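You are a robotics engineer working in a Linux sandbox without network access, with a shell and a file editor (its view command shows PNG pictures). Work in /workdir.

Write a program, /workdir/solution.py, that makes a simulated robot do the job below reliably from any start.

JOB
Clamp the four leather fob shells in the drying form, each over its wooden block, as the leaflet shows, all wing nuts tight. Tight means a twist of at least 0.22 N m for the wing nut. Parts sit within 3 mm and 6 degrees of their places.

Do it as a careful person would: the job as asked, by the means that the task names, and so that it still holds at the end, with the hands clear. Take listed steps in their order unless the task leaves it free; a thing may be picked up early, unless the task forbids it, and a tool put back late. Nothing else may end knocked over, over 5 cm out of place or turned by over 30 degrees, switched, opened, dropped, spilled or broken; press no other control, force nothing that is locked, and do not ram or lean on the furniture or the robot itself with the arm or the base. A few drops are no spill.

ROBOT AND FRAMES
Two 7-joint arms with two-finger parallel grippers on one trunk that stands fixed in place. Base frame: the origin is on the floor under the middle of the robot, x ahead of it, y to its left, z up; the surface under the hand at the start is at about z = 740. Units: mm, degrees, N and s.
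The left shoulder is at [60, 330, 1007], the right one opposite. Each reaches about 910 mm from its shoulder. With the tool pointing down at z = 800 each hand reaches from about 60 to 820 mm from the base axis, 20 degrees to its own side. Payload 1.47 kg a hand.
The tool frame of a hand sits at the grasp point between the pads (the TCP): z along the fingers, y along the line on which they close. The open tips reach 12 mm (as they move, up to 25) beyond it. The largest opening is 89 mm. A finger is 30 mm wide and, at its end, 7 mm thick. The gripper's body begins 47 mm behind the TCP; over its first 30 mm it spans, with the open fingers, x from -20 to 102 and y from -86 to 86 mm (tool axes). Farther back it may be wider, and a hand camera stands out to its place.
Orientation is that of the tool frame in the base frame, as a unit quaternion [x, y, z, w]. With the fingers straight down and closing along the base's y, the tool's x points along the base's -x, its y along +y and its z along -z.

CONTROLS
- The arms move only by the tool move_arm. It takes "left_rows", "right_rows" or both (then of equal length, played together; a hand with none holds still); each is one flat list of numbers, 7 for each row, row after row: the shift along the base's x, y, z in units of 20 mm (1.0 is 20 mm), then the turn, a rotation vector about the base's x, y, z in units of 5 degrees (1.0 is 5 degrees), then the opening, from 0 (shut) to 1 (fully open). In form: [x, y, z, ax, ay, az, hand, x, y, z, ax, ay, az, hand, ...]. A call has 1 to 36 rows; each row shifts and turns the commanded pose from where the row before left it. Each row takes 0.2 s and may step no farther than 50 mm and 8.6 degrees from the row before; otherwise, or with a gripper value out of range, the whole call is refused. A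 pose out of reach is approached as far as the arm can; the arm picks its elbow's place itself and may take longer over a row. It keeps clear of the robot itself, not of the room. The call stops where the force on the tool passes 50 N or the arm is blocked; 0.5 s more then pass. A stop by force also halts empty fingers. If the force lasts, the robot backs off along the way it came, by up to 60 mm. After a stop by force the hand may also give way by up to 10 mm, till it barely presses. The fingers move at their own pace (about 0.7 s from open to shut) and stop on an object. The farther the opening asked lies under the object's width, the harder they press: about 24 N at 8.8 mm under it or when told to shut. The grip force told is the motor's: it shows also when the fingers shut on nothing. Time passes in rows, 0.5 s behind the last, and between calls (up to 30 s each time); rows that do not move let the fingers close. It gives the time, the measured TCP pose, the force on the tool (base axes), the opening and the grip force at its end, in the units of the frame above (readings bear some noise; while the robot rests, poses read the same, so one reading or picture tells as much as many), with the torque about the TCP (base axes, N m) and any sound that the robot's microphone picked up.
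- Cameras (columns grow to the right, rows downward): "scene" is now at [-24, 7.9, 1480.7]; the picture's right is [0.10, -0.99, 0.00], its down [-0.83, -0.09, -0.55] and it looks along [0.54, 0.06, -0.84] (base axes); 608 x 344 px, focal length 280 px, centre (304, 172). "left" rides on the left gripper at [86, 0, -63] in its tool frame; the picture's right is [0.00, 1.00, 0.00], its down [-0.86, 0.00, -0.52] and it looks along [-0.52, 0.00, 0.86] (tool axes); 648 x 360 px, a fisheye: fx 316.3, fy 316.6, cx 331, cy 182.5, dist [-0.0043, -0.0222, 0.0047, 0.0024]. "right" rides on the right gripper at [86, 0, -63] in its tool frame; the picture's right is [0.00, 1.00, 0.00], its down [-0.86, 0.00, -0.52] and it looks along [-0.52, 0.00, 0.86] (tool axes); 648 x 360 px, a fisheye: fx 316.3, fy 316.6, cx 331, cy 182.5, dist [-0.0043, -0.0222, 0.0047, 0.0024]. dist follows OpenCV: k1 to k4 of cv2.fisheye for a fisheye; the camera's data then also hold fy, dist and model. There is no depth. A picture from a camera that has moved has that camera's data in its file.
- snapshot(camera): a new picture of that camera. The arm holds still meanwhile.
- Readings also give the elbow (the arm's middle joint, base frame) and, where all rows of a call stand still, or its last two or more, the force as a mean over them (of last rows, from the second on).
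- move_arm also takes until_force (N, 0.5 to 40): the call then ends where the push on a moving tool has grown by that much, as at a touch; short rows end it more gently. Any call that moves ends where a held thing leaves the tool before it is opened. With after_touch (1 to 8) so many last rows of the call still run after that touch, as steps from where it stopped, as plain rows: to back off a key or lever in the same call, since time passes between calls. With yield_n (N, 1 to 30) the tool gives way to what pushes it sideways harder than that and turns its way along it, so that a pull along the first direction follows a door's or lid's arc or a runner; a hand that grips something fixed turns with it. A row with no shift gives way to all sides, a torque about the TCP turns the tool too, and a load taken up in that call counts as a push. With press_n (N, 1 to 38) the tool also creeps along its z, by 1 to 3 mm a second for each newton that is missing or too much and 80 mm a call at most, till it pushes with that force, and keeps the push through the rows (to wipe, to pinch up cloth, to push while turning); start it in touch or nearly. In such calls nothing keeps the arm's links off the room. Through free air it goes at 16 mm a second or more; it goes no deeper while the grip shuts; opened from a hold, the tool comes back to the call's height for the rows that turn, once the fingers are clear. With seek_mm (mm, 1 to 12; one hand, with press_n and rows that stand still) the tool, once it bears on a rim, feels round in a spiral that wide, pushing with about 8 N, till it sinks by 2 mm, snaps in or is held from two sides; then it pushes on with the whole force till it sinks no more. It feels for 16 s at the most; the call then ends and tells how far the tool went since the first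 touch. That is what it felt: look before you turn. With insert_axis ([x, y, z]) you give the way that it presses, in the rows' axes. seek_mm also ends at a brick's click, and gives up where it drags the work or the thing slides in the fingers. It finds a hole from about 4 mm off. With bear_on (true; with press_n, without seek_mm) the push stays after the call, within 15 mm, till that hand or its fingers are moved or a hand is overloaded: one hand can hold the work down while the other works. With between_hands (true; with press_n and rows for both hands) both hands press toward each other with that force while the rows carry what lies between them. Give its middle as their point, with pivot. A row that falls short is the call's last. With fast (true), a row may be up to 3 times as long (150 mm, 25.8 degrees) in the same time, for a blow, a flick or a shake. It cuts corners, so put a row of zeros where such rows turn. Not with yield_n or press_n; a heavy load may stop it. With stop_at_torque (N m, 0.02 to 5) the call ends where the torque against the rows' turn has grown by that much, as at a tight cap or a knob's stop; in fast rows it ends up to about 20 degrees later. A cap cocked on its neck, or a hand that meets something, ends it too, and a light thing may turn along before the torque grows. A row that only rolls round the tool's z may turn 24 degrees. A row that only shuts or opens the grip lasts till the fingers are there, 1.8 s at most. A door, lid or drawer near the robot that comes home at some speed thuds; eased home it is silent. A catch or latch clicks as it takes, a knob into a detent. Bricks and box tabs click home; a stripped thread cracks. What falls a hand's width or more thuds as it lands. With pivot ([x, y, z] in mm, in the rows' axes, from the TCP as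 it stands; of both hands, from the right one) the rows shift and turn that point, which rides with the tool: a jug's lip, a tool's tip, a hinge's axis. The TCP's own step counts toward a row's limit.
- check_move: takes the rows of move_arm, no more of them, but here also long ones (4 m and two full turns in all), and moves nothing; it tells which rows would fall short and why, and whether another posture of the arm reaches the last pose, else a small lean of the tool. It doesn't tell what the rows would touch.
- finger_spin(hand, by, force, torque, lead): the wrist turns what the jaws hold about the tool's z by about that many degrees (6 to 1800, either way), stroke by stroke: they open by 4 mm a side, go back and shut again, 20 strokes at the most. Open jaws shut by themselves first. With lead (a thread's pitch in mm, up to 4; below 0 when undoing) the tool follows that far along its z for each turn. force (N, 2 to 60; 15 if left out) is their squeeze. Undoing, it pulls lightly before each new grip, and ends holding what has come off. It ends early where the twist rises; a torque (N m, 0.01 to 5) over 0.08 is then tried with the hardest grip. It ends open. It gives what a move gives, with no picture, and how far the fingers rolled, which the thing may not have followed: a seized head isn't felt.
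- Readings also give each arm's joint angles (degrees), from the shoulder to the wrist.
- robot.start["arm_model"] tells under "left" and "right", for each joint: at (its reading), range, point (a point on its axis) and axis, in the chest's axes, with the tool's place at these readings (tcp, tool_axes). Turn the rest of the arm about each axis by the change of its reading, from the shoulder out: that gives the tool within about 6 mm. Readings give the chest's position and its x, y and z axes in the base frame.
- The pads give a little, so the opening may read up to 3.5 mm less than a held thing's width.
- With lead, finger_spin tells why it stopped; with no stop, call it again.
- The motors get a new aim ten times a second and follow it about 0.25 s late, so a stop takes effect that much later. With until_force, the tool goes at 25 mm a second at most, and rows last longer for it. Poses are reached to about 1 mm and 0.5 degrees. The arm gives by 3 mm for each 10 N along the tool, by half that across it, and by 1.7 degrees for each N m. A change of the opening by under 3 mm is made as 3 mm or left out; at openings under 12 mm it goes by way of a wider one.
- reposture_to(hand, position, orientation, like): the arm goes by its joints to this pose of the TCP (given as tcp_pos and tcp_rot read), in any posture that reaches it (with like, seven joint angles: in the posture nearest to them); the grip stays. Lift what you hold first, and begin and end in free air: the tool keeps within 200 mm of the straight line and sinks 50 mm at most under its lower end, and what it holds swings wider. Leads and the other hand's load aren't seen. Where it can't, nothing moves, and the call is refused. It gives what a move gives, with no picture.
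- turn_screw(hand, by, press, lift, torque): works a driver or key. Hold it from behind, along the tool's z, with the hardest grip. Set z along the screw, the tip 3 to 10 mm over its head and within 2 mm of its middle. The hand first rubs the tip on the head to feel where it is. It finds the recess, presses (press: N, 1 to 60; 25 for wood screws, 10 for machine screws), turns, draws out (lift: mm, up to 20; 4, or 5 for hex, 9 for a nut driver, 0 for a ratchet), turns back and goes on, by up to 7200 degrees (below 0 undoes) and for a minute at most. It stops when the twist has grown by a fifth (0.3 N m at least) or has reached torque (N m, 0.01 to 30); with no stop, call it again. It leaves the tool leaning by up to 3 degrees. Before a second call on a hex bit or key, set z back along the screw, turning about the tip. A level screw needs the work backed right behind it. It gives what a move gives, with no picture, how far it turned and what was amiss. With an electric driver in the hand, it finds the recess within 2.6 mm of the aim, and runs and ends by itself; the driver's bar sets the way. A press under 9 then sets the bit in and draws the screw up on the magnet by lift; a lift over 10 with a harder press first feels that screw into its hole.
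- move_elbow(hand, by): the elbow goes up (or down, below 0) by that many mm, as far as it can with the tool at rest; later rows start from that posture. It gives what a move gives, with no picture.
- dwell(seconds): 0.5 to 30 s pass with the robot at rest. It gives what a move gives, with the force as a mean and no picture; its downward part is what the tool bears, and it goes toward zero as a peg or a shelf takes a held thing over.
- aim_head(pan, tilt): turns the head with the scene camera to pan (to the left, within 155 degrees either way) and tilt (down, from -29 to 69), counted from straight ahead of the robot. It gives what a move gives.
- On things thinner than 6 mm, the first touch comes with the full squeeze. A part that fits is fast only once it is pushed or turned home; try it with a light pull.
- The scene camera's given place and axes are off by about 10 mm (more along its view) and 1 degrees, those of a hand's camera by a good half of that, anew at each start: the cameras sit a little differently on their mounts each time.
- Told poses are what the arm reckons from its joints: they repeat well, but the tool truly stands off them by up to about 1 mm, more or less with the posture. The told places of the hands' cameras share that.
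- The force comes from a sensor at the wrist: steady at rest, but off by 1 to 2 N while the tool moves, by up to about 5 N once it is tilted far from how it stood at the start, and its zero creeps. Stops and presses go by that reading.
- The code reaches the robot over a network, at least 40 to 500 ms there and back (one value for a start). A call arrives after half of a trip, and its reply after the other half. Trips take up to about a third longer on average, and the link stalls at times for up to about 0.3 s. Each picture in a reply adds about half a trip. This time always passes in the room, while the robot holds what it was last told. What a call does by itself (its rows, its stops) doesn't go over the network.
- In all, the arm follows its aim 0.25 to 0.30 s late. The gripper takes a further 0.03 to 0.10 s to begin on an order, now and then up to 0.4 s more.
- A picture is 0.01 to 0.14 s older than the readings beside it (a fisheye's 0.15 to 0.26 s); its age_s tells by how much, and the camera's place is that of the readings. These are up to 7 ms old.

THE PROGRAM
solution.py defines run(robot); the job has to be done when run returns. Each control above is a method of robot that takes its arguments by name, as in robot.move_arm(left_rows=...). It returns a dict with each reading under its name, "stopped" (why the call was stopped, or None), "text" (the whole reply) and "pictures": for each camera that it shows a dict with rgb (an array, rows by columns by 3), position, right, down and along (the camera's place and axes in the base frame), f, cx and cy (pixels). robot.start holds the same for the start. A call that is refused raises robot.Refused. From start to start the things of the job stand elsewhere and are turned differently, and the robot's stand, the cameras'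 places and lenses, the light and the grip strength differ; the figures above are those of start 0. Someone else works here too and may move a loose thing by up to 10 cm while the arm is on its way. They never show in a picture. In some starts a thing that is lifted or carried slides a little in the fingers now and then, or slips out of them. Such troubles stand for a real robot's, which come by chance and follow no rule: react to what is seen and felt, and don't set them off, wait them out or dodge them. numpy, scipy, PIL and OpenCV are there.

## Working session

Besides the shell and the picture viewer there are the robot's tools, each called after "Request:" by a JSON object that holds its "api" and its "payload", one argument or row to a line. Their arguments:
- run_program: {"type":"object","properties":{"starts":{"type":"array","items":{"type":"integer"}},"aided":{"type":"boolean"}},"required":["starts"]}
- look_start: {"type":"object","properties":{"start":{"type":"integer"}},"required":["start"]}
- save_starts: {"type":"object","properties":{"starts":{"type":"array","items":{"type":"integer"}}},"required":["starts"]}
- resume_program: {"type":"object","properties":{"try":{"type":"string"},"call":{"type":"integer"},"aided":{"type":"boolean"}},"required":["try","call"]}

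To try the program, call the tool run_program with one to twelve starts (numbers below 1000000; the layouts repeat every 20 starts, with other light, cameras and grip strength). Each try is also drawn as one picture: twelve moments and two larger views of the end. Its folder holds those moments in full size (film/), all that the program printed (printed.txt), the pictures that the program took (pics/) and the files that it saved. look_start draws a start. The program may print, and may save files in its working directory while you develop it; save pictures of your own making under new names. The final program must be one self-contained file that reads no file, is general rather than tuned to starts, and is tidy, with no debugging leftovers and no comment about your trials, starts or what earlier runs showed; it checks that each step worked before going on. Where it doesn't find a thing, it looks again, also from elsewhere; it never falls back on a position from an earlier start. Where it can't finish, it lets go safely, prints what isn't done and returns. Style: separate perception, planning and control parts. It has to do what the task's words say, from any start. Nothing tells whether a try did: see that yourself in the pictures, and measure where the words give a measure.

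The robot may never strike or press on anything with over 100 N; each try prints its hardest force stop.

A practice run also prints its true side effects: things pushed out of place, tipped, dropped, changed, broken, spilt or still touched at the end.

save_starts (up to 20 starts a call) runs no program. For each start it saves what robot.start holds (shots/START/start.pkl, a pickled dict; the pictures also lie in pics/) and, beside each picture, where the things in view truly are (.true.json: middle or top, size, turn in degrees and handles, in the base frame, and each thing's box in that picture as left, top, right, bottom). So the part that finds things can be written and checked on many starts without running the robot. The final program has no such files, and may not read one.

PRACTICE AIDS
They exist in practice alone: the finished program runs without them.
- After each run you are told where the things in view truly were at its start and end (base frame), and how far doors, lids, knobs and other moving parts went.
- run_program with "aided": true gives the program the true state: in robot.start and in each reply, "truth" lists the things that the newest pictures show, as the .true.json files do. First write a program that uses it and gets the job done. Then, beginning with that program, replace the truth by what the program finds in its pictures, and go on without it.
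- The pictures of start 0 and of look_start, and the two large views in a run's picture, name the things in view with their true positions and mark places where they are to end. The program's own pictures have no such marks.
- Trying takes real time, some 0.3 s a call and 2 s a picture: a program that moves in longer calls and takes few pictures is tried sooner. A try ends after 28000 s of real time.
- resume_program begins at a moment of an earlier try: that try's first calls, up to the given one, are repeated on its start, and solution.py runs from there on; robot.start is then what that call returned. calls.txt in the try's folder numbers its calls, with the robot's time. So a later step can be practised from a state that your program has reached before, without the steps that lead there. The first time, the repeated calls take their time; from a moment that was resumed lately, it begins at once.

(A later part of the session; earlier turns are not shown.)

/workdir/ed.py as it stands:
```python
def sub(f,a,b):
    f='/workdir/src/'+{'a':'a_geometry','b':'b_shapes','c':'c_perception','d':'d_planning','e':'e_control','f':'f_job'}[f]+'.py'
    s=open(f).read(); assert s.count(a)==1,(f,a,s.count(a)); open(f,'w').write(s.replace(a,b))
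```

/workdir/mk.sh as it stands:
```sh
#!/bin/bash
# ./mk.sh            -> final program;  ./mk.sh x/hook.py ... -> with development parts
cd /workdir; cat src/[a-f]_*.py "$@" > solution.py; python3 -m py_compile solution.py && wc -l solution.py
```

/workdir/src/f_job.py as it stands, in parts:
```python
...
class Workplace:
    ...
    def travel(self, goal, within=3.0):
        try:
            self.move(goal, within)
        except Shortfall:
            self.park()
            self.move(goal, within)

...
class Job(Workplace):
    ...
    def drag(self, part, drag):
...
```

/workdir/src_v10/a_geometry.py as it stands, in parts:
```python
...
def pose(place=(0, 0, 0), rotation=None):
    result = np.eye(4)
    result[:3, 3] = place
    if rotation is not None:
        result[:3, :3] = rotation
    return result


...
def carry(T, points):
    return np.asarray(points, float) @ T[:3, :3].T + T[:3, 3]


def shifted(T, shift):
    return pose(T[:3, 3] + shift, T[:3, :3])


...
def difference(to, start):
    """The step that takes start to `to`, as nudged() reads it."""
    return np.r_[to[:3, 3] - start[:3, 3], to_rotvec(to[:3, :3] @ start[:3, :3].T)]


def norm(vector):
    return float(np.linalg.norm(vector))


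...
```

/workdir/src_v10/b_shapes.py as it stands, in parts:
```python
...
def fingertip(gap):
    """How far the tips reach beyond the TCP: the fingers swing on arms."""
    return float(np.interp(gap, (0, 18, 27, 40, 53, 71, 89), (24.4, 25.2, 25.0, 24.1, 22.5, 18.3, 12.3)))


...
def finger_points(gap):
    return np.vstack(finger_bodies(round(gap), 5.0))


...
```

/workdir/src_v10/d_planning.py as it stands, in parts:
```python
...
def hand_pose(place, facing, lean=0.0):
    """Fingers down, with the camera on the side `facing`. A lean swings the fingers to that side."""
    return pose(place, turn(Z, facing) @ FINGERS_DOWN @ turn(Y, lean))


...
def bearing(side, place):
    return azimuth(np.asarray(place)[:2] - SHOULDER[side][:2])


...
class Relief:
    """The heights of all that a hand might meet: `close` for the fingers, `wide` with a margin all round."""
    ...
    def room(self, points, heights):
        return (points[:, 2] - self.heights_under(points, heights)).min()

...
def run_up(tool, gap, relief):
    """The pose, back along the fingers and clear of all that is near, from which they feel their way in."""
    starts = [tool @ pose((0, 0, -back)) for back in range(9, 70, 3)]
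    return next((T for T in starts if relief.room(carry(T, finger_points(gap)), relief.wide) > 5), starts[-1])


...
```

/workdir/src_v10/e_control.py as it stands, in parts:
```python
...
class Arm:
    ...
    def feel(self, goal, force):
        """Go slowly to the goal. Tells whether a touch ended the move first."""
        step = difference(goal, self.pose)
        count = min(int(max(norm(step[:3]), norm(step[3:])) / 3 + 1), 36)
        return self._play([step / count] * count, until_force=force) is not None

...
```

```bash
cd /workdir && cp -r src src_v10b && python3 - <<'E'
from ed import sub
sub('b','FULL_GAP = 88.8\n','FULL_GAP, NARROW_GAP = 88.8, 5.0  # The narrow one is for touching and sliding things with the fingertips.\n')
sub('d','''    """A slide of a part under the tips of the shut fingers."""''','''    """A slide of a part under the tips of the nearly shut fingers."""''')
sub('d','pose((13 * np.sign(lean), 0, -fingertip(0)))','pose((13 * np.sign(lean), 0, -fingertip(NARROW_GAP)))')
sub('d','relief.room(carry(T, finger_points(0)), relief.close) for T in way)','relief.room(carry(T, finger_points(NARROW_GAP)), relief.close) for T in way)')
sub('e','''    def feel(self, goal, force):
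        """Go slowly to the goal. Tells whether a touch ended the move first."""
        step = difference(goal, self.pose)
        count = min(int(max(norm(step[:3]), norm(step[3:])) / 3 + 1), 36)''','''    def feel(self, goal, force, pace=3.0):
        """Go to the goal by so many mm a row. Tells whether a touch ended the move first."""
        step = difference(goal, self.pose)
        count = min(int(max(norm(step[:3]), norm(step[3:])) / pace + 1), 36)''')
sub('f','''felt with shut fingers at its nearer end."""''','''felt with the fingertips at its nearer end."""''')
sub('f','''        tool = hand_pose(spot + Z * fingertip(0), bearing(arm.side, spot) + 60)
        arm.opening = 0
        self.travel(shifted(tool, 14 * Z))
        if not arm.feel(shifted(tool, -8 * Z), 4):''','''        tool = hand_pose(spot + Z * fingertip(NARROW_GAP), bearing(arm.side, spot) + 60)
        arm.opening = NARROW_GAP
        self.travel(shifted(tool, 14 * Z))
        if not arm.feel(shifted(tool, -8 * Z), 4, pace=1.5):''')
sub('f','height = arm.pose[2, 3] - fingertip(0)','height = arm.pose[2, 3] - fingertip(arm.gap)')
sub('f','''        arm.opening = 0
        self.travel(run_up(drag.tool, 0, Relief(world)))''','''        arm.opening = NARROW_GAP
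        self.travel(run_up(drag.tool, NARROW_GAP, Relief(world)))''')
E
grep -n "fingertip(0)\|finger_points(0)\|opening = 0" src/*.py; awk 'length>120{print FILENAME": "FNR}' src/*.py; sed -n 1,300p src/c_perception.py
```

```text
# ======================================================================================
# Perception: shapes are found by colour, then laid onto the edges in the pictures
# ======================================================================================

CAMERA_MOUNT = pose((86.1, 0, -63), turn(Y, -31.15) @ turn(Z, 90))

# Spreads of a guessed pose: x, y, z in mm, turns about them in degrees.
LOOSE = (10, 10, 5, 8, 8, 15)
LEVEL = (20, 20, 1, 0.01, 0.01, 6)


def blur(image, sigma):
    return cv2.GaussianBlur(image, (0, 0), sigma)


def sample(image, pixels):
    pixels = pixels.astype(np.float32)
    return cv2.remap(image, pixels[..., 0], pixels[..., 1], cv2.INTER_LINEAR, borderMode=cv2.BORDER_REPLICATE)


def fill_hull(image, pixels, value):
    cv2.fillConvexPoly(image, cv2.convexHull(np.round(pixels).astype(np.int32)), value)


def round_kernel(size):
    return cv2.getStructuringElement(cv2.MORPH_ELLIPSE, (size, size))


class Grid:
    """A level map whose columns run along x and whose rows run along y."""

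    def __init__(self, low, high, cell):
        self.low, self.cell = np.array(low[:2], float), cell
        self.columns, self.rows = ((np.array(high[:2]) - self.low) / cell + 1).astype(int)

    def pixels(self, points):
        return (np.asarray(points)[..., :2] - self.low) / self.cell

    def places(self, pixels):
        return np.asarray(pixels) * self.cell + self.low

    def all_places(self, z):
        places = self.places(np.dstack(np.meshgrid(np.arange(self.columns), np.arange(self.rows))))
        return np.dstack([places, np.full(places.shape[:2], z)])


TABLE_HEIGHT = 740.0
WORK_AREA = Grid((330, -450), (800, 450), 5.0)


class Optics:
    """What is learnt about one camera: how it sits on its mount, and how it shows the mat."""

    def __init__(self):
        self.correction = np.eye(4)
        self.mat_samples = []

    def learn_mat(self, tones):
        """Take a sample of the mat's colour from tones of the work area, where it is the least red of large things."""
        colours = tones[tones[:, 0] > np.log(30), 1:]
        if len(colours) > 1000:
            colour = np.median(colours[colours[:, 0] <= np.quantile(colours[:, 0], 0.15)], axis=0)
            for _ in range(3):
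                colour = np.median(colours[np.linalg.norm(colours - colour, axis=1) < 0.08], axis=0)
            self.mat_samples.append(colour)

    @property
    def mat_colour(self):
        return np.median(self.mat_samples or [(-0.13, 0.24)], axis=0)


class View:
    """One picture with its camera. The gap of the fingers is given for a hand's camera."""

    def __init__(self, picture, optics, gap=None):
        axes = np.column_stack([picture["right"], picture["down"], picture["along"]])
        self.told = pose(picture["position"], Rotation.from_matrix(axes).as_matrix())
        self.tool = self.told @ inverse(CAMERA_MOUNT)
        self.optics, self.gap = optics, gap
        self.focal = np.array([picture["f"], picture.get("fy", picture["f"])])
        self.centre = np.array([picture["cx"], picture["cy"]])
        self.fisheye = picture["dist"] if picture.get("model") == "fisheye" else None
        self.rgb = blur(picture["rgb"].astype(np.float32), 0.7)
        self.glare = self.rgb[..., 1] > 245
        self.rgb *= max(95 / (self.rgb.mean() + 1), 1)
        self.size = np.array(self.rgb.shape[1::-1])
        logs = np.log(blur(self.rgb, 0.7) + 4)
        self.tones = np.dstack([logs[..., 1], logs[..., 0] - logs[..., 1], logs[..., 1] - logs[..., 2]])
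        if len(optics.mat_samples) < 7:
            tones, known = self.from_above(WORK_AREA, TABLE_HEIGHT)
            optics.learn_mat(tones[known])
        self.tones[..., 1:] -= optics.mat_colour
        self.tones[..., 2] = np.minimum(self.tones[..., 2], BRASS[1])  # Cameras differ widely in how deep yellow shows.

    @property
    def camera(self):
        return self.told @ self.optics.correction

    @property
    def eye(self):
        return self.camera[:3, 3]

    def project(self, points, camera=None):
        camera = self.camera if camera is None else camera
        seen = (np.asarray(points) - camera[:3, 3]) @ camera[:3, :3]
        if self.fisheye is None:
            return seen[..., :2] / np.maximum(seen[..., 2:], 1) * self.focal + self.centre
        radius = np.linalg.norm(seen[..., :2], axis=-1, keepdims=True) + 1e-9
        angle = np.arctan2(radius, seen[..., 2:])
        bent = angle * np.polyval(np.r_[self.fisheye[::-1], 1], np.minimum(angle, 1.4) ** 2)
        return seen[..., :2] * bent / radius * self.focal + self.centre

    def on_level(self, pixels, z):
        """Where the lines of sight through these pixels meet the level z."""
        plane = (np.asarray(pixels, float) - self.centre) / self.focal
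        bent = np.linalg.norm(plane, axis=-1, keepdims=True) + 1e-9
        angle = np.arctan(bent)
        if self.fisheye is not None:
            for _ in range(8):
                angle = bent / np.polyval(np.r_[self.fisheye[::-1], 1], angle ** 2)
        rays = np.concatenate([plane * np.sin(angle) / bent, np.cos(angle)], -1) @ self.camera[:3, :3].T
        return self.eye + rays * (z - self.eye[2]) / np.minimum(rays[..., 2:], -1e-3)

    def border(self):
        mask = np.ones(self.size[::-1], np.uint8)
        mask[1:-1, 1:-1] = 0
        if self.gap is not None:
            columns, rows = np.meshgrid(np.arange(self.size[0]), np.arange(self.size[1]))
            mask[np.hypot(columns - self.centre[0], rows - self.centre[1]) > self.focal[0]] = 1
        return mask

    def hidden(self, covers=()):
        """Mask of what the picture's border, the fingers and the covers (shape, pose) hide."""
        mask = self.border.copy()
        bodies = [carry(T, body) for shape, T in covers for body in shape.bodies]
        if self.gap is not None:
            bodies += [carry(self.tool, body) for body in finger_bodies(round(self.gap))]
        for body in bodies:
            fill_hull(mask, self.project(body), 1)
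        return cv2.dilate(mask, round_kernel(7)).astype(np.float32)

    def from_above(self, grid, z, covers=()):
        """The tones of the level z on a grid, and where they are known."""
        pixels = self.project(grid.all_places(z))
        return sample(self.tones, pixels), sample(self.hidden(covers), pixels) < 0.5


class Overhead:
    """A view redrawn as from straight above its camera, true to scale on the level z."""

    def __init__(self, view, grid, z, covers):
        self.eye, self.grid, self.z = view.eye, grid, z
        self.tones, self.known = view.from_above(grid, z, covers)
        scaled = self.tones * np.float32((1, 3, 2))
        dx, dy = (cv2.Sobel(scaled, -1, i, 1 - i) / 8 for i in (1, 0))
        across = [np.linalg.norm(dx * np.cos(a) + dy * np.sin(a), axis=2) for a in np.arange(8) * np.pi / 8]
        edges = [np.tanh(np.maximum(across[k] - across[k - 4], 0) / 0.05).astype(np.float32) for k in range(8)]
        self.edges = np.array([np.where(self.known, blur(cv2.dilate(edge, round_kernel(3)), 0.7), np.float32(0.25))
                               for edge in edges])

    def project(self, points):
        return self.grid.pixels(self.eye + (points - self.eye) * (self.z - self.eye[2]) / (points - self.eye)[..., 2:])

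    def likeness(self, colour, radius):
        """How much of the colour there is near each cell, from 0 to 1."""
        like = np.exp(-0.5 * np.square((self.tones[..., 1:] - colour) / 0.09).sum(2)) * self.known
        size = radius / self.grid.cell
        return cv2.dilate(blur(like.astype(np.float32), size / 5), round_kernel(int(size / 3) * 2 + 1))


def edge_normals(corners):
    sides = np.roll(corners, -1, 0) - corners
    return unit(np.c_[sides[:, 1], -sides[:, 0]])


def mirrors_ceiling(sight, normals):
    """Whether polished faces, seen from the directions `sight`, show the bright ceiling rather than the table."""
    facing = (sight * normals).sum(1)
    return (facing > 0) & (2 * facing * normals[:, 2] > sight[:, 2])


def visible_marks(shape, T, view):
    """The marks that face the view, as rows of point, normal in the picture, and style."""
    points, styles = shape.marks[:, :3], shape.marks[:, 9]
    places, outward, faces = carry(T, points), shape.marks[:, 3:6] @ T[:3, :3].T, shape.marks[:, 6:9] @ T[:3, :3].T
    sight = unit(view.eye - places)
    contrast = np.where(styles == GLINT, 1 * mirrors_ceiling(sight, faces) - mirrors_ceiling(sight, outward), 1)
    tangents = view.project(places + 0.1 * np.cross(faces, outward)) - view.project(places)
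    normals = unit(np.c_[-tangents[:, 1], tangents[:, 0]]) * contrast[:, None]
    return np.c_[points, normals, styles][((sight * faces).sum(1) > 0.3) & (contrast != 0)]


def contour(shape, T, view, step=3.0):
    """The shape's edges as the view would show them: points of the shape, normals in the picture, styles."""
    hulls = []
    for body in shape.drawn:
        pixels = view.project(carry(T, body))
        order = cv2.convexHull(pixels.astype(np.float32), returnPoints=False)[:, 0]
        hulls.append((body[order], pixels[order]))
    rows, from_top = [], (view.eye - T[:3, 3]) @ T[:3, 2] > 0
    for body, (points, corners) in zip(shape.drawn, hulls):
        lengths = np.linalg.norm(np.roll(corners, -1, 0) - corners, axis=1)
        run = np.r_[0, np.cumsum(lengths)]
        along = np.arange(step / 2, run[-1], step)
        side = np.searchsorted(run, along) - 1
        share = ((along - run[side]) / lengths[side])[:, None]
        between = points[side] + share * (np.roll(points, -1, 0) - points)[side]
        pixels = corners[side] + share * (np.roll(corners, -1, 0) - corners)[side]
        outside = np.ones(len(side), bool)
        for _, other in hulls:
            if other is not corners:
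                normals = edge_normals(other)
                outside &= (pixels @ normals.T - (other * normals).sum(1)).max(1) > 1
        shown = (outside | (body is shape.dome and from_top)) & (between[:, 2] > shape.sunk_to)
        rows.append(np.c_[between, edge_normals(corners)[side], np.where(outside, OUTLINE, SHADE)][shown])
    rows.append(visible_marks(shape, T, view))
    rows = np.vstack(rows)
    return rows[:, :3], rows[:, 3:5], rows[:, 5].astype(int)


class Edges:
    """For each visible point of a shape's contour, the best edge of the picture within `reach` pixels."""

    def __init__(self, shape, T, view, hidden, reach):
        points, normals, styles = contour(shape, T, view)
        pixels = view.project(carry(T, points))
        visible = sample(hidden, pixels[:, None])[:, 0] < 0.5 if len(points) else np.zeros(0, bool)
        self.view, self.total = view, len(points)
        self.points, self.normals, self.styles = points[visible], normals[visible], styles[visible]
        self.found, self.strength = pixels[visible], np.zeros(visible.sum())
        if visible.any():
            self._search(reach)

    def _search(self, reach):
        offsets = np.arange(-reach - 2.5, reach + 2.51, 0.5)
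        colours = sample(self.view.rgb, self.found[:, None] + offsets[:, None] * self.normals[:, None])
        colours /= colours.mean(1, keepdims=True) + 12
        change = colours[:, 6:-2] - colours[:, 2:-6]
        brighter = change.mean(2)
        hue = np.hypot(change[..., 0] - change[..., 1], 0.7 * (change[..., 1] - change[..., 2]))
        groove = ((colours[:, 8:] + colours[:, :-8]) / 2 - colours[:, 4:-4]).mean(2)
        slope, contrast = (colours[:, 8:] - colours[:, :-8]).mean(2), np.hypot(brighter, 3 * hue)
        by_style = [contrast, -brighter, 2 * groove, 3 * hue - brighter, brighter, slope]
        response = np.choose(self.styles[:, None], by_style)
        offsets = offsets[4:-4]
        peak = (response[:, 1:-1] >= response[:, :-2]) & (response[:, 1:-1] > response[:, 2:])
        merit = np.where(peak, response[:, 1:-1], 0) * np.exp(-0.5 * (offsets[1:-1] / reach) ** 2)
        best, index = merit.argmax(1) + 1, np.arange(len(merit))
        before, top, after = (response[index, best + k] for k in (-1, 0, 1))
        fine = np.clip((after - before) / (2 * np.maximum(2 * top - before - after, 1e-6)), -1, 1)
        self.found = self.found + (offsets[best] + 0.5 * fine)[:, None] * self.normals
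        self.strength = np.where(merit.max(1) > 0, np.clip((top - 0.025) / 0.1, 0, 1), 0)

    def misses(self, T, camera=None):
        return ((self.view.project(carry(T, self.points), camera) - self.found) * self.normals).sum(1)

    def agreement(self, T):
        return np.sqrt(self.strength) * np.exp(-0.5 * (self.misses(T) / np.where(self.styles == SHADE, 2, 1)) ** 2)


def robust_step(misses, weights, offset, spread, softness):
    """Gauss-Newton step for misses(step), drawn toward -offset with the given spread."""
    step, probe = np.zeros(len(offset)), 0.02
    start = misses(step)
    slopes = np.column_stack([(misses(probe * axis) - start) / probe for axis in np.eye(len(step))])
    prior = np.diag(1 / np.square(np.asarray(spread, float)))
    for _ in range(6):
        weighted = slopes.T * weights / (1 + ((start + slopes @ step) / softness) ** 2)
        step = -np.linalg.solve(weighted @ slopes + prior, weighted @ start + prior @ offset)
    return step


class Sighting:
    """A fitted pose, with the shares of its outer and inner contour that lie on edges of the pictures."""

    def __init__(self, shape, T, quality=0.0, detail=0.0, visible=0.0, sight=Z):
        self.shape, self.pose, self.quality, self.detail, self.visible = shape, T, quality, detail, visible
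        self.sight = sight  # The direction from which it was seen, along which the pose is least sure.

    @property
    def centre(self):
        return self.shape.centre(self.pose)

    def moved(self, shift):
        return Sighting(self.shape, shifted(self.pose, shift), self.quality, self.detail, self.visible, self.sight)

    @property
    def merit(self):
        return self.quality * (0.6 + 0.4 * self.detail) * min(self.visible + 0.4, 1)


def fit(shape, guess, views, spread, reaches=(6, 4, 2, 2), covers=(), axes=np.eye(3), start=None):
    """Lay the shape onto the views. The spread of the guess is given along `axes`.

    As the cameras' places are not exact, a line of sight may pass that of the last view by a small skew.
    """
    both_axes = np.kron(np.eye(2), axes)
```

```bash
cd /workdir && sed -n 300,570p src/c_perception.py
```

```text
    both_axes = np.kron(np.eye(2), axes)
    hidden = [view.hidden(covers) for view in views]
    T, skew = guess if start is None else start, 0.0
    asides = [unit(np.cross(view.eye - views[-1].eye, T[:3, 3] - view.eye)) for view in views]

    def poses(step=np.zeros(7)):
        return [shifted(nudged(T, both_axes @ step[:6]), (skew + step[6]) * aside) for aside in asides]

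    for reach in reaches:
        edges = [Edges(shape, P, view, mask, reach) for P, view, mask in zip(poses(), views, hidden)]
        weights = np.concatenate([e.strength * np.where(e.styles == SHADE, 0.15, 1) for e in edges])
        step = robust_step(lambda s: np.concatenate([e.misses(P) for e, P in zip(edges, poses(s))]), weights,
                           np.r_[both_axes.T @ difference(T, guess), skew], (*spread, 0.5), max(reach / 3, 0.7))
        T, skew = nudged(T, both_axes @ step[:6]), skew + step[6]
    agreements = [e.agreement(P) for e, P in zip(edges, poses())]
    outer = [a[e.styles < HOLE] for a, e in zip(agreements, edges)]
    inner = np.concatenate([a[e.styles >= HOLE] for a, e in zip(agreements, edges)])
    return Sighting(shape, T, quality=min((a.mean() for a in outer if len(a) >= 10), default=0.0),
                    detail=inner.mean() if len(inner) >= 10 else 0.8,
                    visible=max(len(e.points) / max(e.total, 1) for e in edges), sight=unit(views[-1].eye - T[:3, 3]))


def fit_thoroughly(shape, guess, views, spread, reaches=(6, 4, 2, 2), **options):
    """fit(), begun anew from jolts of the best pose so far, as edges that lie close are easily mistaken."""
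    best = fit(shape, guess, views, spread, reaches, **options)
    jolts = np.diag([1.5, 1.5, 1.5, 7, 7, 7])
    for jolt in np.vstack([jolts, -jolts])[::-1]:
        if best.quality < 0.8:
            other = fit(shape, guess, views, spread, (3, 2, 2), start=nudged(best.pose, jolt), **options)
            best = other if other.merit > best.merit + 0.01 else best
    return best


def tempered(sighting, guess, view, covers):
    """The fitted pose, drawn back to the guess in each direction that only a few, far or slanting edges vouch for."""
    T = sighting.pose
    edges = Edges(sighting.shape, T, view, view.hidden(covers), 2)
    step = robust_step(lambda s: edges.misses(nudged(T, s)), edges.agreement(T), difference(T, guess),
                       (0.2, 0.2, 0.3, 0.01, 0.01, 0.2), softness=100)
    return nudged(T, step)


def search(shape, sides, view, middle, span, covers=(), count=16, yaws=None):
    """Rough poses, best first, in which the shape may rest on one of the sides within the span round the middle."""
    z, tile = middle[2] + min(shape.middle[2], 7), 64
    cell = 1.4 * (view.eye[2] - z) / view.focal[0]
    margin, tiles = int(2.2 * shape.radius / cell + 8), int(2 * span / cell / tile + 1)
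    half = (tiles * tile / 2 + margin) * cell
    grid = Grid(np.subtract(middle, half), np.add(middle, half), cell)
    top = Overhead(view, grid, z, covers)
    likeness = top.likeness(shape.colour, shape.radius)
    windows = np.lib.stride_tricks.sliding_window_view(top.edges, (tile, tile), axis=(1, 2))
    yaw_step = np.clip(np.degrees(4 * cell / shape.radius), 3, 20)
    rests = [shape.resting(turn(Z, yaw) @ swing(side, -Z), middle[2]) for side in sides
             for yaw in np.arange(*(yaws or (0, 360 if any(side[:2]) else shape.period)), yaw_step)]
    best, which = np.zeros(likeness.shape, np.float32), np.zeros(likeness.shape, int)
    for corner in margin + tile * np.array(list(np.ndindex(tiles, tiles))):
        area = np.s_[corner[1]:corner[1] + tile, corner[0]:corner[0] + tile]
        if likeness[area].max() < 0.3:
            continue
        scores = []
        for rest in rests:
            T = shifted(rest, (*grid.places(corner + tile // 2), 0))
            points, normals, _ = contour(shape, T, top, step=2.0)
            keep = slice(None, None, len(points) // 120 + 1)
            starts = np.round(top.project(carry(T, points[keep]))).astype(int) - tile // 2
            columns, rows = np.clip(starts, 0, np.array(windows.shape[2:0:-1]) - 1).T
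            direction = np.round(np.arctan2(normals[keep, 1], normals[keep, 0]) / (np.pi / 8)).astype(int) % 8
            scores.append(windows[direction, rows, columns].mean(0))
        best[area], which[area] = np.max(scores, 0) * np.minimum(likeness[area] / 0.4, 1), np.argmax(scores, 0)
    found = []
    while len(found) < count and best.max() > 0.3:
        row, column = np.unravel_index(best.argmax(), best.shape)
        found.append(shifted(rests[which[row, column]], (*grid.places((column, row)), 0)))
        cv2.circle(best, (int(column), int(row)), int(0.2 * shape.radius / cell + 2), 0, -1)
    return found


def looks_right(sighting, view, covers=(), on_table=False):
    """Whether the picture has the shape's colour within its outline.

    A wing nut shows it only where it glints. A washer may glare, and is no patch of a larger yellow thing.
    """
    shape, mask = sighting.shape, np.zeros(view.size[::-1], np.uint8)
    for body in shape.bodies:
        fill_hull(mask, view.project(carry(sighting.pose, body)), 1)
    shown = view.hidden(covers) < 0.5
    inside = cv2.erode(mask, round_kernel(3)) > 0
    around = cv2.dilate(mask, round_kernel(31 if shape is WASHER else 15)) > cv2.dilate(mask, round_kernel(7))
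    unlike = np.linalg.norm(view.tones[..., 1:] - shape.colour, axis=2)

    def share(pixels, area):
        return np.sum(pixels & area & shown) / max(np.sum(area & shown), 1)

    if shape is WASHER:
        return share((unlike < 0.3) | view.glare, inside) > 0.45 and share(unlike < 0.2, around) < 0.2
    if shape is NUT:
        return share(unlike < 0.14, inside) > 0.15 + 1.5 * on_table * share(unlike < 0.14, around)
    return share(unlike < 0.14, inside) > 0.45


def overlap(a, b):
    """Whether two sightings cannot both be true."""
    if (a.shape is FRAME) != (b.shape is FRAME):
        return False
    return norm((a.centre - b.centre)[:2]) < 0.55 * (a.shape.radius + b.shape.radius)


def distinct(sightings):
    """The best of each group of sightings that overlap."""
    kept = []
    for sighting in sorted(sightings, key=lambda s: -s.merit):
        if not any(overlap(sighting, other) for other in kept):
            kept.append(sighting)
    return kept


def spot(shapes, view, middle, span, covers, any_side=True, on_table=True):
    """The loose parts that a view shows within the span round the middle, which also gives their level."""
    found = []
    for shape in shapes:
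        sides = shape.usual_sides + (shape.other_sides if any_side else ())
        for T in search(shape, sides, view, middle, span, covers):
            sighting = fit(shape, T, [view], LOOSE, (4, 3, 2, 2), covers)
            if sighting.merit > 0.45 and looks_right(sighting, view, covers, on_table):
                found.append(sighting)
    return distinct(found)


def find_large(shape, view, middle, span, covers=(), yaws=None, spread=LEVEL):
    """The base, the frame or the leaflet in a view, or None."""
    guesses = search(shape, shape.usual_sides, view, middle, span, covers, yaws=yaws)
    found = [fit(shape, T, [view], spread, (8, 5, 3, 2), covers) for T in guesses]
    found = [s for s in found if s.merit > 0.4 and looks_right(s, view, covers)]
    return max(found, key=lambda s: s.merit, default=None)


def refit_leaflet(guess, view, covers):
    """The leaflet's pose from a view of its foot, or the guess if that is not seen well."""
    starts = [guess @ pose((x, y, 0)) for x in (-30, -10, 10) for y in (-15, 15)]
    found = [fit(LEAFLET, guess, [view], (20, 20, 0.01, 0.01, 0.01, 2), (14, 8, 4, 2), covers, start=T) for T in starts]
    best = max(found, key=lambda s: s.quality)
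    return best.pose if best.quality > 0.7 else guess


def find_stud(over, base_top, view, covers):
    """How far the stud stands from where it is expected, under the pose `over`."""
    guess = pose((*over[:2, 3], base_top))
    seen = fit_thoroughly(STUD, guess, [view], (0.7, 0.7, 0.1, 0.01, 0.01, 0.01), (3, 2, 2), covers=covers)
    return (seen.pose - guess)[:3, 3] * (1, 1, 0) * (seen.quality > 0.55 and seen.visible > 0.55)


def covers_above(things, level):
    """The portions of upright things (shape, pose) above a level: from overhead, these hide what lies on it."""
    bodies = [carry(T, body) for shape, T in things for body in shape.bodies]
    bodies = [np.maximum(body, (-np.inf, -np.inf, level)) for body in bodies if body[:, 2].max() > level]
    return [(Shape("cover", GREY, bodies), np.eye(4))] if bodies else []


def turned_over(shape, T):
    about_middle = pose(shape.middle, turn(X, 180)) @ pose(-shape.middle)
    return T @ about_middle


def identify(part, views, covers, possible):
    """What lies where the part was seen, from close views, or None. Other parts and ways of lying are tried too."""

    def plausible(seen):
        return (norm((seen.centre - part.centre)[:2]) < 30 + part.shape.radius and possible(seen)
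                and any(looks_right(seen, view, covers) for view in views))

    def rank(seen):
        return seen.merit + 0.03 * (tilt(seen.pose) < 35) + 0.05 * (seen.shape is part.shape)

    def best_of(guesses, count=1):
        found = [fit(shape, T, views, LOOSE, (10, 6, 4, 2, 2), covers) for shape, T in guesses]
        return list(itertools.islice(filter(plausible, sorted(found, key=rank, reverse=True)), count))

    found = best_of([(part.shape, part.pose)])
    if not found or found[0].merit < 0.8:
        foot, own = (*part.centre[:2], part.shape.bottom(part.pose)), part.shape
        guesses = [(shape, T) for shape in ([FRAME] if own is FRAME else SMALL_PARTS)
                   for T in search(shape, shape.usual_sides + shape.other_sides, views[-1], foot, 30, covers, count=5)]
        guesses += [(own, T) for side in own.usual_sides + own.other_sides + own.rare_sides for view in views
                    for T in search(own, [side], view, foot, 30, covers, count=2)]
        guesses += [(own, shifted(part.pose, nearer * part.sight)) for nearer in (-12, 12, 24)]
        found = best_of([(s.shape, s.pose) for s in found] + guesses, 3)
    found += best_of([(s.shape, turned_over(s.shape, s.pose)) for s in found[:1] if (0, 0, 1) in s.shape.other_sides])
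    found = [fit_thoroughly(s.shape, s.pose, views, LOOSE, covers=covers) for s in found]
    best = max((s for s in found if s.merit > (0.55 if s.shape is NUT else 0.5) and plausible(s)), key=rank,
               default=None)
    if best and best.shape is WASHER and tilt(best.pose) > 90:
        best.pose = turned_over(WASHER, best.pose)
    return best


def fit_held(shape, grip, view):
    """The held part in the tool frame, given as `grip` before it may have slid or swung between the pads."""
    guess, axes, pads = view.tool @ grip, view.tool[:3, :3], pose((0, 0, fingertip(view.gap) - 5))
    best = fit_thoroughly(shape, guess, [view], (1, 1.5, 2, 1.5, 4, 3), axes=axes)
    if best.merit < 0.72:
        for swung, slid in itertools.product((0, -12, 12, -25, 25), (0, 4, 9)):
            seed = view.tool @ pads @ pose((0, 0, slid), turn(Y, swung)) @ inverse(pads) @ grip
            other = fit(shape, seed, [view], (3, 1.5, 3, 1.5, 6, 3), axes=axes)
            if other.merit > best.merit + 0.05:
                best = other
    best.pose = inverse(view.tool) @ best.pose
    return best


def fit_in_place(shape, guess, view, covers):
    """A part that is expected in its place on the form."""
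    return fit_thoroughly(shape, guess, [view], (1.5, 1.5, 1, 1.5, 1.5, 5), covers=covers)


def fit_on_stud(guess, view):
    """A wing nut on its stud, however far it may have turned from the guess."""
    spread, reaches = (1.5, 1.5, 2, 0.3, 0.3, 10), (10, 6, 4, 2, 2)
    best = fit_thoroughly(NUT, guess, [view], spread, reaches)
    if best.quality < 0.62:
        others = [fit(NUT, guess @ level_pose(0, 0, 0, yaw), [view], spread, reaches) for yaw in range(30, 151, 20)]
        best = max([best] + others, key=lambda s: s.quality + 0.05 * (s is best))
    return best


def calibrate(views, seen, guess, height_spread):
    """Fit the camera's place on its mount, and the frame's pose, to views in which the frame was `seen`."""
    optics, T = views[0].optics, guess
    edges = [Edges(FRAME, FRAME.twin_nearest(S, T), view, view.hidden(), 3) for view, S in zip(views, seen)]
    for number, softness in enumerate((20, 6, 2, 1, 0.7, 0.7)):
        if number >= 3:
            edges = [Edges(FRAME, T, view, view.hidden(), 3) for view in views]

        def misses(step):
            correction = nudged(optics.correction, step[6:])
            return np.concatenate([e.misses(nudged(T, step[:6]), e.view.told @ correction) for e in edges])

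        offset = np.r_[difference(T, guess), difference(optics.correction, np.eye(4))]
        spread = (30, 30, height_spread, 0.005, 0.005, 10, 5, 5, 5, 0.6, 0.6, 0.6)
        step = robust_step(misses, np.concatenate([e.strength for e in edges]), offset, spread, softness)
        T, optics.correction = nudged(T, step[:6]), nudged(optics.correction, step[6:])
    return Sighting(FRAME, T, min(e.agreement(T).mean() for e in edges if len(e.points)), 1.0, 1.0)


BOARD_HEIGHT, UNKNOWN_HEIGHT = 7.0, 30.0


def ground_heights(view, grid, table, covers=()):
    """How high the ground may be over the table, told by its colour, and where the view shows it."""
    tones, known = view.from_above(grid, table, covers)
    tones = blur(tones, 1.0)
    lit = tones[..., 0] > np.log(20)
    mat = lit & (np.linalg.norm(tones[..., 1:] - MAT, axis=2) < 0.09)
    board = lit & (np.linalg.norm(tones[..., 1:] - WOOD, axis=2) < 0.16)
    heights = np.select([mat, board], [0, BOARD_HEIGHT], UNKNOWN_HEIGHT).astype(np.float32)
    thin_seams_removed = cv2.morphologyEx(heights, cv2.MORPH_OPEN, round_kernel(5))
    return np.maximum(thin_seams_removed, np.minimum(heights, BOARD_HEIGHT)), known


def table_corners(view, grid, table):
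    """The corners of the rectangle round the mat."""
    heights, known = ground_heights(view, grid, table)
    mat = cv2.morphologyEx(((heights == 0) & known).astype(np.uint8), cv2.MORPH_OPEN, round_kernel(9))
    _, labels, stats, _ = cv2.connectedComponentsWithStats(mat)
    areas = stats[1:, cv2.CC_STAT_AREA]
    large = np.isin(labels, 1 + np.flatnonzero(areas > 0.05 * areas.max(initial=0)))
    if not large.any():
        return None
    return grid.places(cv2.boxPoints(cv2.minAreaRect(cv2.findNonZero(large.astype(np.uint8)))))
```

```bash
cd /workdir && for f in runs/025_*/log.txt; do echo $f $(grep -c "== drag" $f) $(tail -1 $f); done; cat x/trials.py
```

```text
runs/025_start2001/log.txt 8 [1122 2140] END real 2934.9304547309875
runs/025_start2003/log.txt 6 [1125 2099] END real 2756.3321528434753
runs/025_start2007/log.txt 1 [2561 4280] END real 4278.705672502518
runs/025_start2010/log.txt 14 [1059 2268] END real 3978.3923699855804
runs/025_start2011/log.txt 7 [994 2106] END real 2766.4491403102875
runs/025_start2012/log.txt 7 [1588 2979] END real 3834.3068747520447
runs/025_start2013/log.txt 10 [1322 2798] END real 3480.02454996109
runs/025_start2014/log.txt 1 [2340 3934] END real 3979.659712791443
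runs/025_start2015/log.txt 27 [1616 3445] END real 4321.038437128067
runs/025_start2016/log.txt 5 [1806 3494] END real 4170.258661985397
runs/025_start2017/log.txt 10 [1499 2893] END real 3651.5041110515594
runs/025_start2018/log.txt 9 [1130 2267] END real 2916.5686178207397


# ---- recovery trials (practice only): let parts fall in awkward places and ways, then have them fetched again ----
def _drop_pose(j, rng, flip):
    arm, world = j.arm, j.world; hold = arm.hold; relief = Relief(world); options = []
    for _ in range(4000):
        if flip: spots = put_down_spots(arm.side, arm.pose, hold, relief) if not options else spots; xy = spots[rng.integers(len(spots))]
        elif rng.random() < 0.7: xy = carry(world.base, (rng.uniform(-160, 160), rng.uniform(80, 125), 0))
        else: xy = carry(world.base, (rng.uniform(-190, 190), rng.uniform(-130, 130), 0))
        lean = rng.uniform(66, 88) if flip else rng.uniform(-10, 50); h = rng.uniform(10, 90) if flip else rng.uniform(25, 60)
        R = (hand_pose(0, bearing(arm.side, xy) + rng.uniform(-140, 140), lean) @ hold.grip)[:3, :3]
        goal = hold.tool_for(hold.shape.resting(R, world.table + h, xy))
        c = relief.cost(arm.side, goal)
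        if c < 15 and relief.room(carry(goal, np.vstack([arm.carried, finger_points(arm.gap + 11)])), relief.close) > 6 and (flip or relief.room(carry(goal, arm.carried), relief.wide) > -30):
            options.append((c + h / 5 + (88 - lean) / 2 if flip else 0, goal))
            if not flip or len(options) > 40: break
        elif flip and not options: options.append((np.inf, None))
    best = cheapest(options)
def _release(j, rng, flip):
    arm = j.arm; goal = _drop_pose(j, rng, flip)
    if goal is None: log("INJECT no drop pose"); return
    j.travel(goal, 10); T = arm.pose @ arm.hold.grip
    log("INJECT drop", arm.hold.shape.name, T[:3, 3], "tilt %.0f" % tilt(T), "local", carry(inverse(j.world.base), T[:3, 3]))
    j.let_go()
    raise Setback("the test let the part fall")
def _trials(seed):
    rng = np.random.default_rng(seed); fetch, insert, install = Job.fetch, Job.insert, Job.install; count = {}
    def fetch2(j, part, place):
        if place.shape in (FRAME, WASHER, NUT) or place in count: return fetch(j, part, place)
        if rng.random() < 0.4: count[place] = 1; return fetch(j, part, place)
        part = j.examine(part, place)
        if part is None: return
        count[place] = 1; T = part.pose; ways = []
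        for sign in (1, -1):
            across = sign * T[:3, 0]; down = -T[:3, 2]
            ways.append((0, *pinch(part, pose(carry(T, part.shape.waist), np.column_stack([np.cross(across, down), across, down])), 4.0 + FLANGE * (part.shape.dome is not None), 0, -28)))
            across = sign * T[:3, 1]
            ways.append((6, *pinch(part, pose(carry(T, part.shape.waist), np.column_stack([np.cross(across, down), across, down])), 4.0 + FLANGE * (part.shape.dome is not None), 0, -28)))
        grasps = [g for g in possible_grasps(part, ways, Relief(j.world, without=part), j.effort) if g.cramped < 15]
        if not grasps: log("INJECT no flip"); return
        j.take(part, grasps[0]); _release(j, rng, True); j.put_down(place)
    def insert2(j, place):
        if count.get(place, 0) < {NUT: 2, WASHER: 1}.get(place.shape, 0):
            count[place] = count.get(place, 0) + 1; j.check_hold(); _release(j, rng, False)
        return insert(j, place)
    Job.fetch = fetch2; Job.insert = insert2
    Job.screw = lambda *a: None; Job.tighten = lambda *a: None
_run2 = run
def run(robot):
    x = robot.start["left_tcp_pos"]; log("start", x); _S["limit"] = 11000
    _trials(int(abs(sum(x)) * 10)); _run2(robot)
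```

```bash
cd /workdir && ./mk.sh x/hook.py x/trials.py
```

```text
2460 solution.py
```

Request:
{"api": "run_program", "payload": {
  "starts": [2001,2003,2011,2018]
}}

```text
start 2001: the program ran to its end; ended at 979 s after 462 calls; force stops 1, the hardest at 50 N; side effects: none; picture: runs/026_start2001/film.png
truly, at the start (base frame, mm): drying form base middle [480.0, -104.0, 762.0], turned -86.0 degrees; oval form block middle [343.0, 160.0, 753.0], turned 84.0 degrees; square form block middle [280.0, 101.0, 752.0], turned -82.0 degrees; square form block middle [420.0, 121.0, 753.0], turned 32.0 degrees; oval form block middle [538.0, 115.0, 752.0], turned 178.0 degrees; oval leather shell middle [416.0, 275.0, 755.0], turned 90.0 degrees; square leather shell middle [489.0, 275.0, 755.0], turned -90.0 degrees; square leather shell middle [343.0, 275.0, 755.0], turned -90.0 degrees; oval leather shell middle [269.0, 241.0, 755.0], turned 91.0 degrees; clamp frame middle [285.0, -88.0, 759.0], turned -94.0 degrees; brass washer middle [284.0, -340.0, 756.0], turned 90.0 degrees; brass washer middle [348.0, -340.0, 756.0], turned 90.0 degrees; brass washer middle [412.0, -340.0, 756.0], turned 90.0 degrees; brass washer middle [476.0, -340.0, 756.0], turned 90.0 degrees; wing nut middle [396.0, -518.0, 748.0], turned -151.0 degrees; wing nut middle [348.0, -410.0, 757.0], turned 82.0 degrees
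truly, at the end (base frame, mm): drying form base middle [480.0, -104.0, 762.0], turned -86.0 degrees; oval form block middle [689.0, -298.0, 747.0], turned -141.0 degrees; square form block middle [517.0, -146.0, 763.0], turned -86.0 degrees; square form block middle [669.0, 160.0, 749.0], turned -68.0 degrees; oval form block middle [449.0, -151.0, 763.0], turned -85.0 degrees; oval leather shell middle [416.0, 275.0, 755.0], turned 90.0 degrees; square leather shell middle [489.0, 275.0, 755.0], turned -90.0 degrees; square leather shell middle [343.0, 275.0, 755.0], turned -90.0 degrees; oval leather shell middle [269.0, 241.0, 755.0], turned 91.0 degrees; clamp frame middle [285.0, -87.0, 759.0], turned -94.0 degrees; brass washer middle [287.0, -340.0, 756.0], turned 90.0 degrees; brass washer middle [351.0, -340.0, 756.0], turned 90.0 degrees; brass washer middle [415.0, -340.0, 756.0], turned 90.0 degrees; brass washer middle [479.0, -340.0, 756.0], turned 90.0 degrees; wing nut middle [396.0, -518.0, 748.0], turned -151.0 degrees; wing nut middle [351.0, -410.0, 757.0], turned 82.0 degrees
[91] Trying again, as the test let the part fall.
[128] Trying again, as the oval block slipped out of the fingers.
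[132] Trying again, as the oval block is out of reach.
[136] Trying again, as the oval block is out of reach.
[140] Trying again, as the oval block is out of reach.
[161] Trying again, as the fingers closed to 0 mm, not 25 mm.
[179] Trying again, as the oval block is out of reach.
[189] Trying again, as the oval block is out of reach.
[460] Stopping, as one oval block could not be fitted.
[462] Not done: 2 of 4 blocks not fitted.
[462] Not done: 4 of 4 shells not fitted.
[462] Not done: 1 of 1 frame not fitted.
[462] Not done: 4 of 4 washers not fitted.
[462] Not done: 4 of 4 wing nuts not fitted.
[462] Not done: 4 of 4 wing nuts not tightened.

start 2003: the program ran to its end; ended at 2174 s after 1126 calls; force stops 0; side effects: none; picture: runs/026_start2003/film.png
truly, at the start (base frame, mm): drying form base middle [590.0, 53.0, 762.0], turned -89.0 degrees; oval form block middle [457.0, 236.0, 751.0], turned 171.0 degrees; square form block middle [424.0, 320.0, 753.0], turned -20.0 degrees; square form block middle [525.0, 306.0, 753.0], turned -85.0 degrees; oval form block middle [593.0, 284.0, 753.0], turned 152.0 degrees; oval leather shell middle [518.0, 421.0, 755.0], turned 93.0 degrees; square leather shell middle [715.0, 415.0, 749.0], turned 8.0 degrees; square leather shell middle [445.0, 417.0, 755.0], turned -87.0 degrees; oval leather shell middle [373.0, 413.0, 755.0], turned -87.0 degrees; clamp frame middle [381.0, 60.0, 759.0], turned -84.0 degrees; brass washer middle [384.0, -190.0, 756.0], turned 90.0 degrees; brass washer middle [448.0, -190.0, 756.0], turned 90.0 degrees; brass washer middle [512.0, -190.0, 756.0], turned 90.0 degrees; brass washer middle [576.0, -190.0, 756.0], turned 90.0 degrees; wing nut middle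 [440.0, -343.0, 748.0], turned -121.0 degrees; wing nut middle [448.0, -260.0, 757.0], turned 82.0 degrees
truly, at the end (base frame, mm): drying form base middle [577.0, 52.0, 762.0], turned -94.0 degrees; oval leather shell middle [540.0, 10.0, 765.0], turned -95.0 degrees; square leather shell middle [607.0, 5.0, 765.0], turned -94.0 degrees; square leather shell middle [546.0, 100.0, 765.0], turned -95.0 degrees; oval leather shell middle [614.0, 95.0, 765.0], turned 86.0 degrees; clamp frame middle [577.0, 53.0, 778.0], turned -94.0 degrees; brass washer middle [630.0, 156.0, 771.0], turned -152.0 degrees; brass washer middle [524.0, -52.0, 771.0], turned 51.0 degrees; brass washer middle [540.0, 162.0, 771.0], turned -121.0 degrees; brass washer middle [613.0, -59.0, 771.0], turned -31.0 degrees; wing nut middle [524.0, -53.0, 791.0], turned 26.0 degrees; wing nut middle [540.0, 163.0, 791.0], turned -36.0 degrees; wing nut middle [613.0, -59.0, 791.0], turned 25.0 degrees; wing nut middle [630.0, 156.0, 791.0], turned 115.0 degrees; fob shell board middle [482.0, 377.0, 743.0], turned -86.0 degrees; wing nut board middle [481.0, -230.0, 748.0], turned -90.0 degrees
[88] Trying again, as the test let the part fall.
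[126] Trying again, as the test let the part fall.
[228] Trying again, as the test let the part fall.
[333] Trying again, as the test let the part fall.
[409] Trying again, as the test let the part fall.
[446] Trying again, as the test let the part fall.
[489] Trying again, as the test let the part fall.
[534] Trying again, as the test let the part fall.
[576] Trying again, as the test let the part fall.
[655] Trying again, as the test let the part fall.
[727] Trying again, as the test let the part fall.
[791] Trying again, as the test let the part fall.
[909] Trying again, as the test let the part fall.
[961] Trying again, as the test let the part fall.
[1010] Trying again, as the wing nut does not go into its place.
[1053] Trying again, as the test let the part fall.
[1094] Trying again, as the test let the part fall.
[1124] The shells are clamped and all wing nuts are tight.
[1126] Not done: 4 of 4 wing nuts not tightened.

start 2011: the program ran to its end; ended at 2805 s after 1266 calls; force stops 0; side effects: none; picture: runs/026_start2011/film.png
truly, at the start (base frame, mm): drying form base middle [471.0, 45.0, 762.0], turned -94.0 degrees; oval form block middle [345.0, 283.0, 753.0], turned 179.0 degrees; square form block middle [259.0, 333.0, 753.0], turned -82.0 degrees; square form block middle [414.0, 296.0, 753.0], turned -91.0 degrees; oval form block middle [674.0, 378.0, 747.0], turned -69.0 degrees; oval leather shell middle [420.0, 411.0, 755.0], turned 87.0 degrees; square leather shell middle [540.0, 319.0, 753.0], turned 175.0 degrees; square leather shell middle [347.0, 414.0, 755.0], turned -93.0 degrees; oval leather shell middle [246.0, 490.0, 753.0], turned 106.0 degrees; clamp frame middle [298.0, 84.0, 759.0], turned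 -88.0 degrees; brass washer middle [284.0, -190.0, 756.0], turned 90.0 degrees; brass washer middle [348.0, -190.0, 756.0], turned 90.0 degrees; brass washer middle [412.0, -190.0, 756.0], turned 90.0 degrees; brass washer middle [476.0, -190.0, 756.0], turned 90.0 degrees; wing nut middle [272.0, -92.0, 748.0], turned 0.0 degrees; wing nut middle [348.0, -260.0, 757.0], turned 82.0 degrees
truly, at the end (base frame, mm): drying form base middle [471.0, 45.0, 762.0], turned -94.0 degrees; oval leather shell middle [509.0, 87.0, 765.0], turned 86.0 degrees; square leather shell middle [441.0, 92.0, 765.0], turned 86.0 degrees; square leather shell middle [502.0, -2.0, 765.0], turned -94.0 degrees; oval leather shell middle [434.0, 2.0, 765.0], turned -94.0 degrees; clamp frame middle [471.0, 46.0, 778.0], turned -94.0 degrees; brass washer middle [524.0, 149.0, 771.0], turned 12.0 degrees; brass washer middle [418.0, -60.0, 771.0], turned 92.0 degrees; brass washer middle [433.0, 156.0, 771.0], turned -126.0 degrees; brass washer middle [508.0, -66.0, 771.0], turned -178.0 degrees; wing nut middle [524.0, 150.0, 791.0], turned 26.0 degrees; wing nut middle [434.0, 156.0, 791.0], turned -125.0 degrees; wing nut middle [508.0, -66.0, 791.0], turned 116.0 degrees; wing nut middle [418.0, -60.0, 791.0], turned -94.0 degrees; fob shell board middle [389.0, 355.0, 743.0], turned -93.0 degrees; wing nut board middle [383.0, -225.0, 748.0], turned -90.0 degrees
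[101] Trying again, as the test let the part fall.
[205] Trying again, as the test let the part fall.
[296] Trying again, as the test let the part fall.
[351] Trying again, as the test let the part fall.
[546] Trying again, as the test let the part fall.
[587] Trying again, as the test let the part fall.
[632] Trying again, as the test let the part fall.
[676] Trying again, as the test let the part fall.
[689] Trying again, as the fingers closed to 0 mm, not 24 mm.
[753] Trying again, as the test let the part fall.
[827] Trying again, as the test let the part fall.
[903] Trying again, as the test let the part fall.
[940] Trying again, as the test let the part fall.
[981] Trying again, as the test let the part fall.
[1020] Trying again, as the test let the part fall.
[1073] Trying again, as the right arm was stopped in row 3 (right hand): the held thing left the tool; the commanded pose is now the measured one.
[1144] Trying again, as the test let the part fall.
[1165] Trying again, as the wing nut slipped out of the fingers.
[1213] Trying again, as the test let the part fall.
[1242] Trying again, as the wing nut slipped out of the fingers.
[1264] The shells are clamped and all wing nuts are tight.
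[1266] Not done: 4 of 4 wing nuts not tightened.

start 2018: the program ran to its end; ended at 6550 s after 3034 calls; force stops 0; side effects: none; picture: runs/026_start2018/film.png
truly, at the start (base frame, mm): drying form base middle [536.0, -4.0, 762.0], turned -88.0 degrees; oval form block middle [432.0, 185.0, 750.0], turned -156.0 degrees; square form block middle [326.0, 164.0, 747.0], turned 10.0 degrees; square form block middle [466.0, 260.0, 753.0], turned -88.0 degrees; oval form block middle [663.0, 361.0, 747.0], turned -2.0 degrees; oval leather shell middle [466.0, 375.0, 755.0], turned 90.0 degrees; square leather shell middle [593.0, 268.0, 753.0], turned 91.0 degrees; square leather shell middle [393.0, 375.0, 755.0], turned -90.0 degrees; oval leather shell middle [271.0, 337.0, 753.0], turned 15.0 degrees; clamp frame middle [353.0, -8.0, 759.0], turned -86.0 degrees; brass washer middle [332.0, -256.0, 756.0], turned 97.0 degrees; brass washer middle [395.0, -249.0, 756.0], turned 97.0 degrees; brass washer middle [459.0, -241.0, 756.0], turned 97.0 degrees; brass washer middle [522.0, -234.0, 756.0], turned 97.0 degrees; wing nut middle [577.0, -383.0, 748.0], turned -161.0 degrees; wing nut middle [403.0, -318.0, 757.0], turned 89.0 degrees
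truly, at the end (base frame, mm): drying form base middle [536.0, -4.0, 762.0], turned -88.0 degrees; oval leather shell middle [503.0, -50.0, 765.0], turned -88.0 degrees; square leather shell middle [572.0, -47.0, 765.0], turned 92.0 degrees; square leather shell middle [500.0, 40.0, 765.0], turned 92.0 degrees; oval leather shell middle [568.0, 42.0, 765.0], turned 92.0 degrees; clamp frame middle [535.0, -4.0, 778.0], turned -88.0 degrees; brass washer middle [577.0, 106.0, 771.0], turned 103.0 degrees; brass washer middle [495.0, -113.0, 771.0], turned 105.0 degrees; brass washer middle [487.0, 103.0, 771.0], turned -162.0 degrees; brass washer middle [584.0, -110.0, 771.0], turned 128.0 degrees; wing nut middle [494.0, -114.0, 791.0], turned -87.0 degrees; wing nut middle [687.0, -73.0, 750.0], turned -111.0 degrees; wing nut middle [584.0, -110.0, 791.0], turned -147.0 degrees; wing nut middle [487.0, 102.0, 791.0], turned 62.0 degrees; wing nut board middle [432.0, -285.0, 748.0], turned -83.0 degrees; fob shell board middle [430.0, 321.0, 743.0], turned -90.0 degrees
[66] Trying again, as the test let the part fall.
[106] Trying again, as the test let the part fall.
[318] Trying again, as the test let the part fall.
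[390] Trying again, as the test let the part fall.
[469] Trying again, as the test let the part fall.
[514] Trying again, as the test let the part fall.
[538] Trying again, as the fingers closed to 0 mm, not 24 mm.
[585] Trying again, as the test let the part fall.
[619] Trying again, as the test let the part fall.
[692] Trying again, as the test let the part fall.
[725] Trying again, as the test let the part fall.
[742] Trying again, as the right arm was stopped in row 3 (right hand): the held thing left the tool; the commanded pose is now the measured one.
[790] Trying again, as the test let the part fall.
[835] Trying again, as the test let the part fall.
[841] Trying again, as the wing nut is out of reach.
[896] Trying again, as the test let the part fall.
[957] Trying again, as the test let the part fall.
[1023] Trying again, as something is under the fingers.
[1035] Trying again, as the wing nut is out of reach.
[1045] Trying again, as the wing nut is out of reach.
[1055] Trying again, as the wing nut is out of reach.
[1186] Trying again, as the wing nut is out of reach.
[1458] Trying again, as the wing nut is out of reach.
[2123] Trying again, as the fingers closed to 0 mm, not 37 mm.
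[3032] Stopping, as one wing nut could not be fitted.
[3034] Not done: 1 of 4 wing nuts not fitted.
[3034] Not done: 4 of 4 wing nuts not tightened.
```

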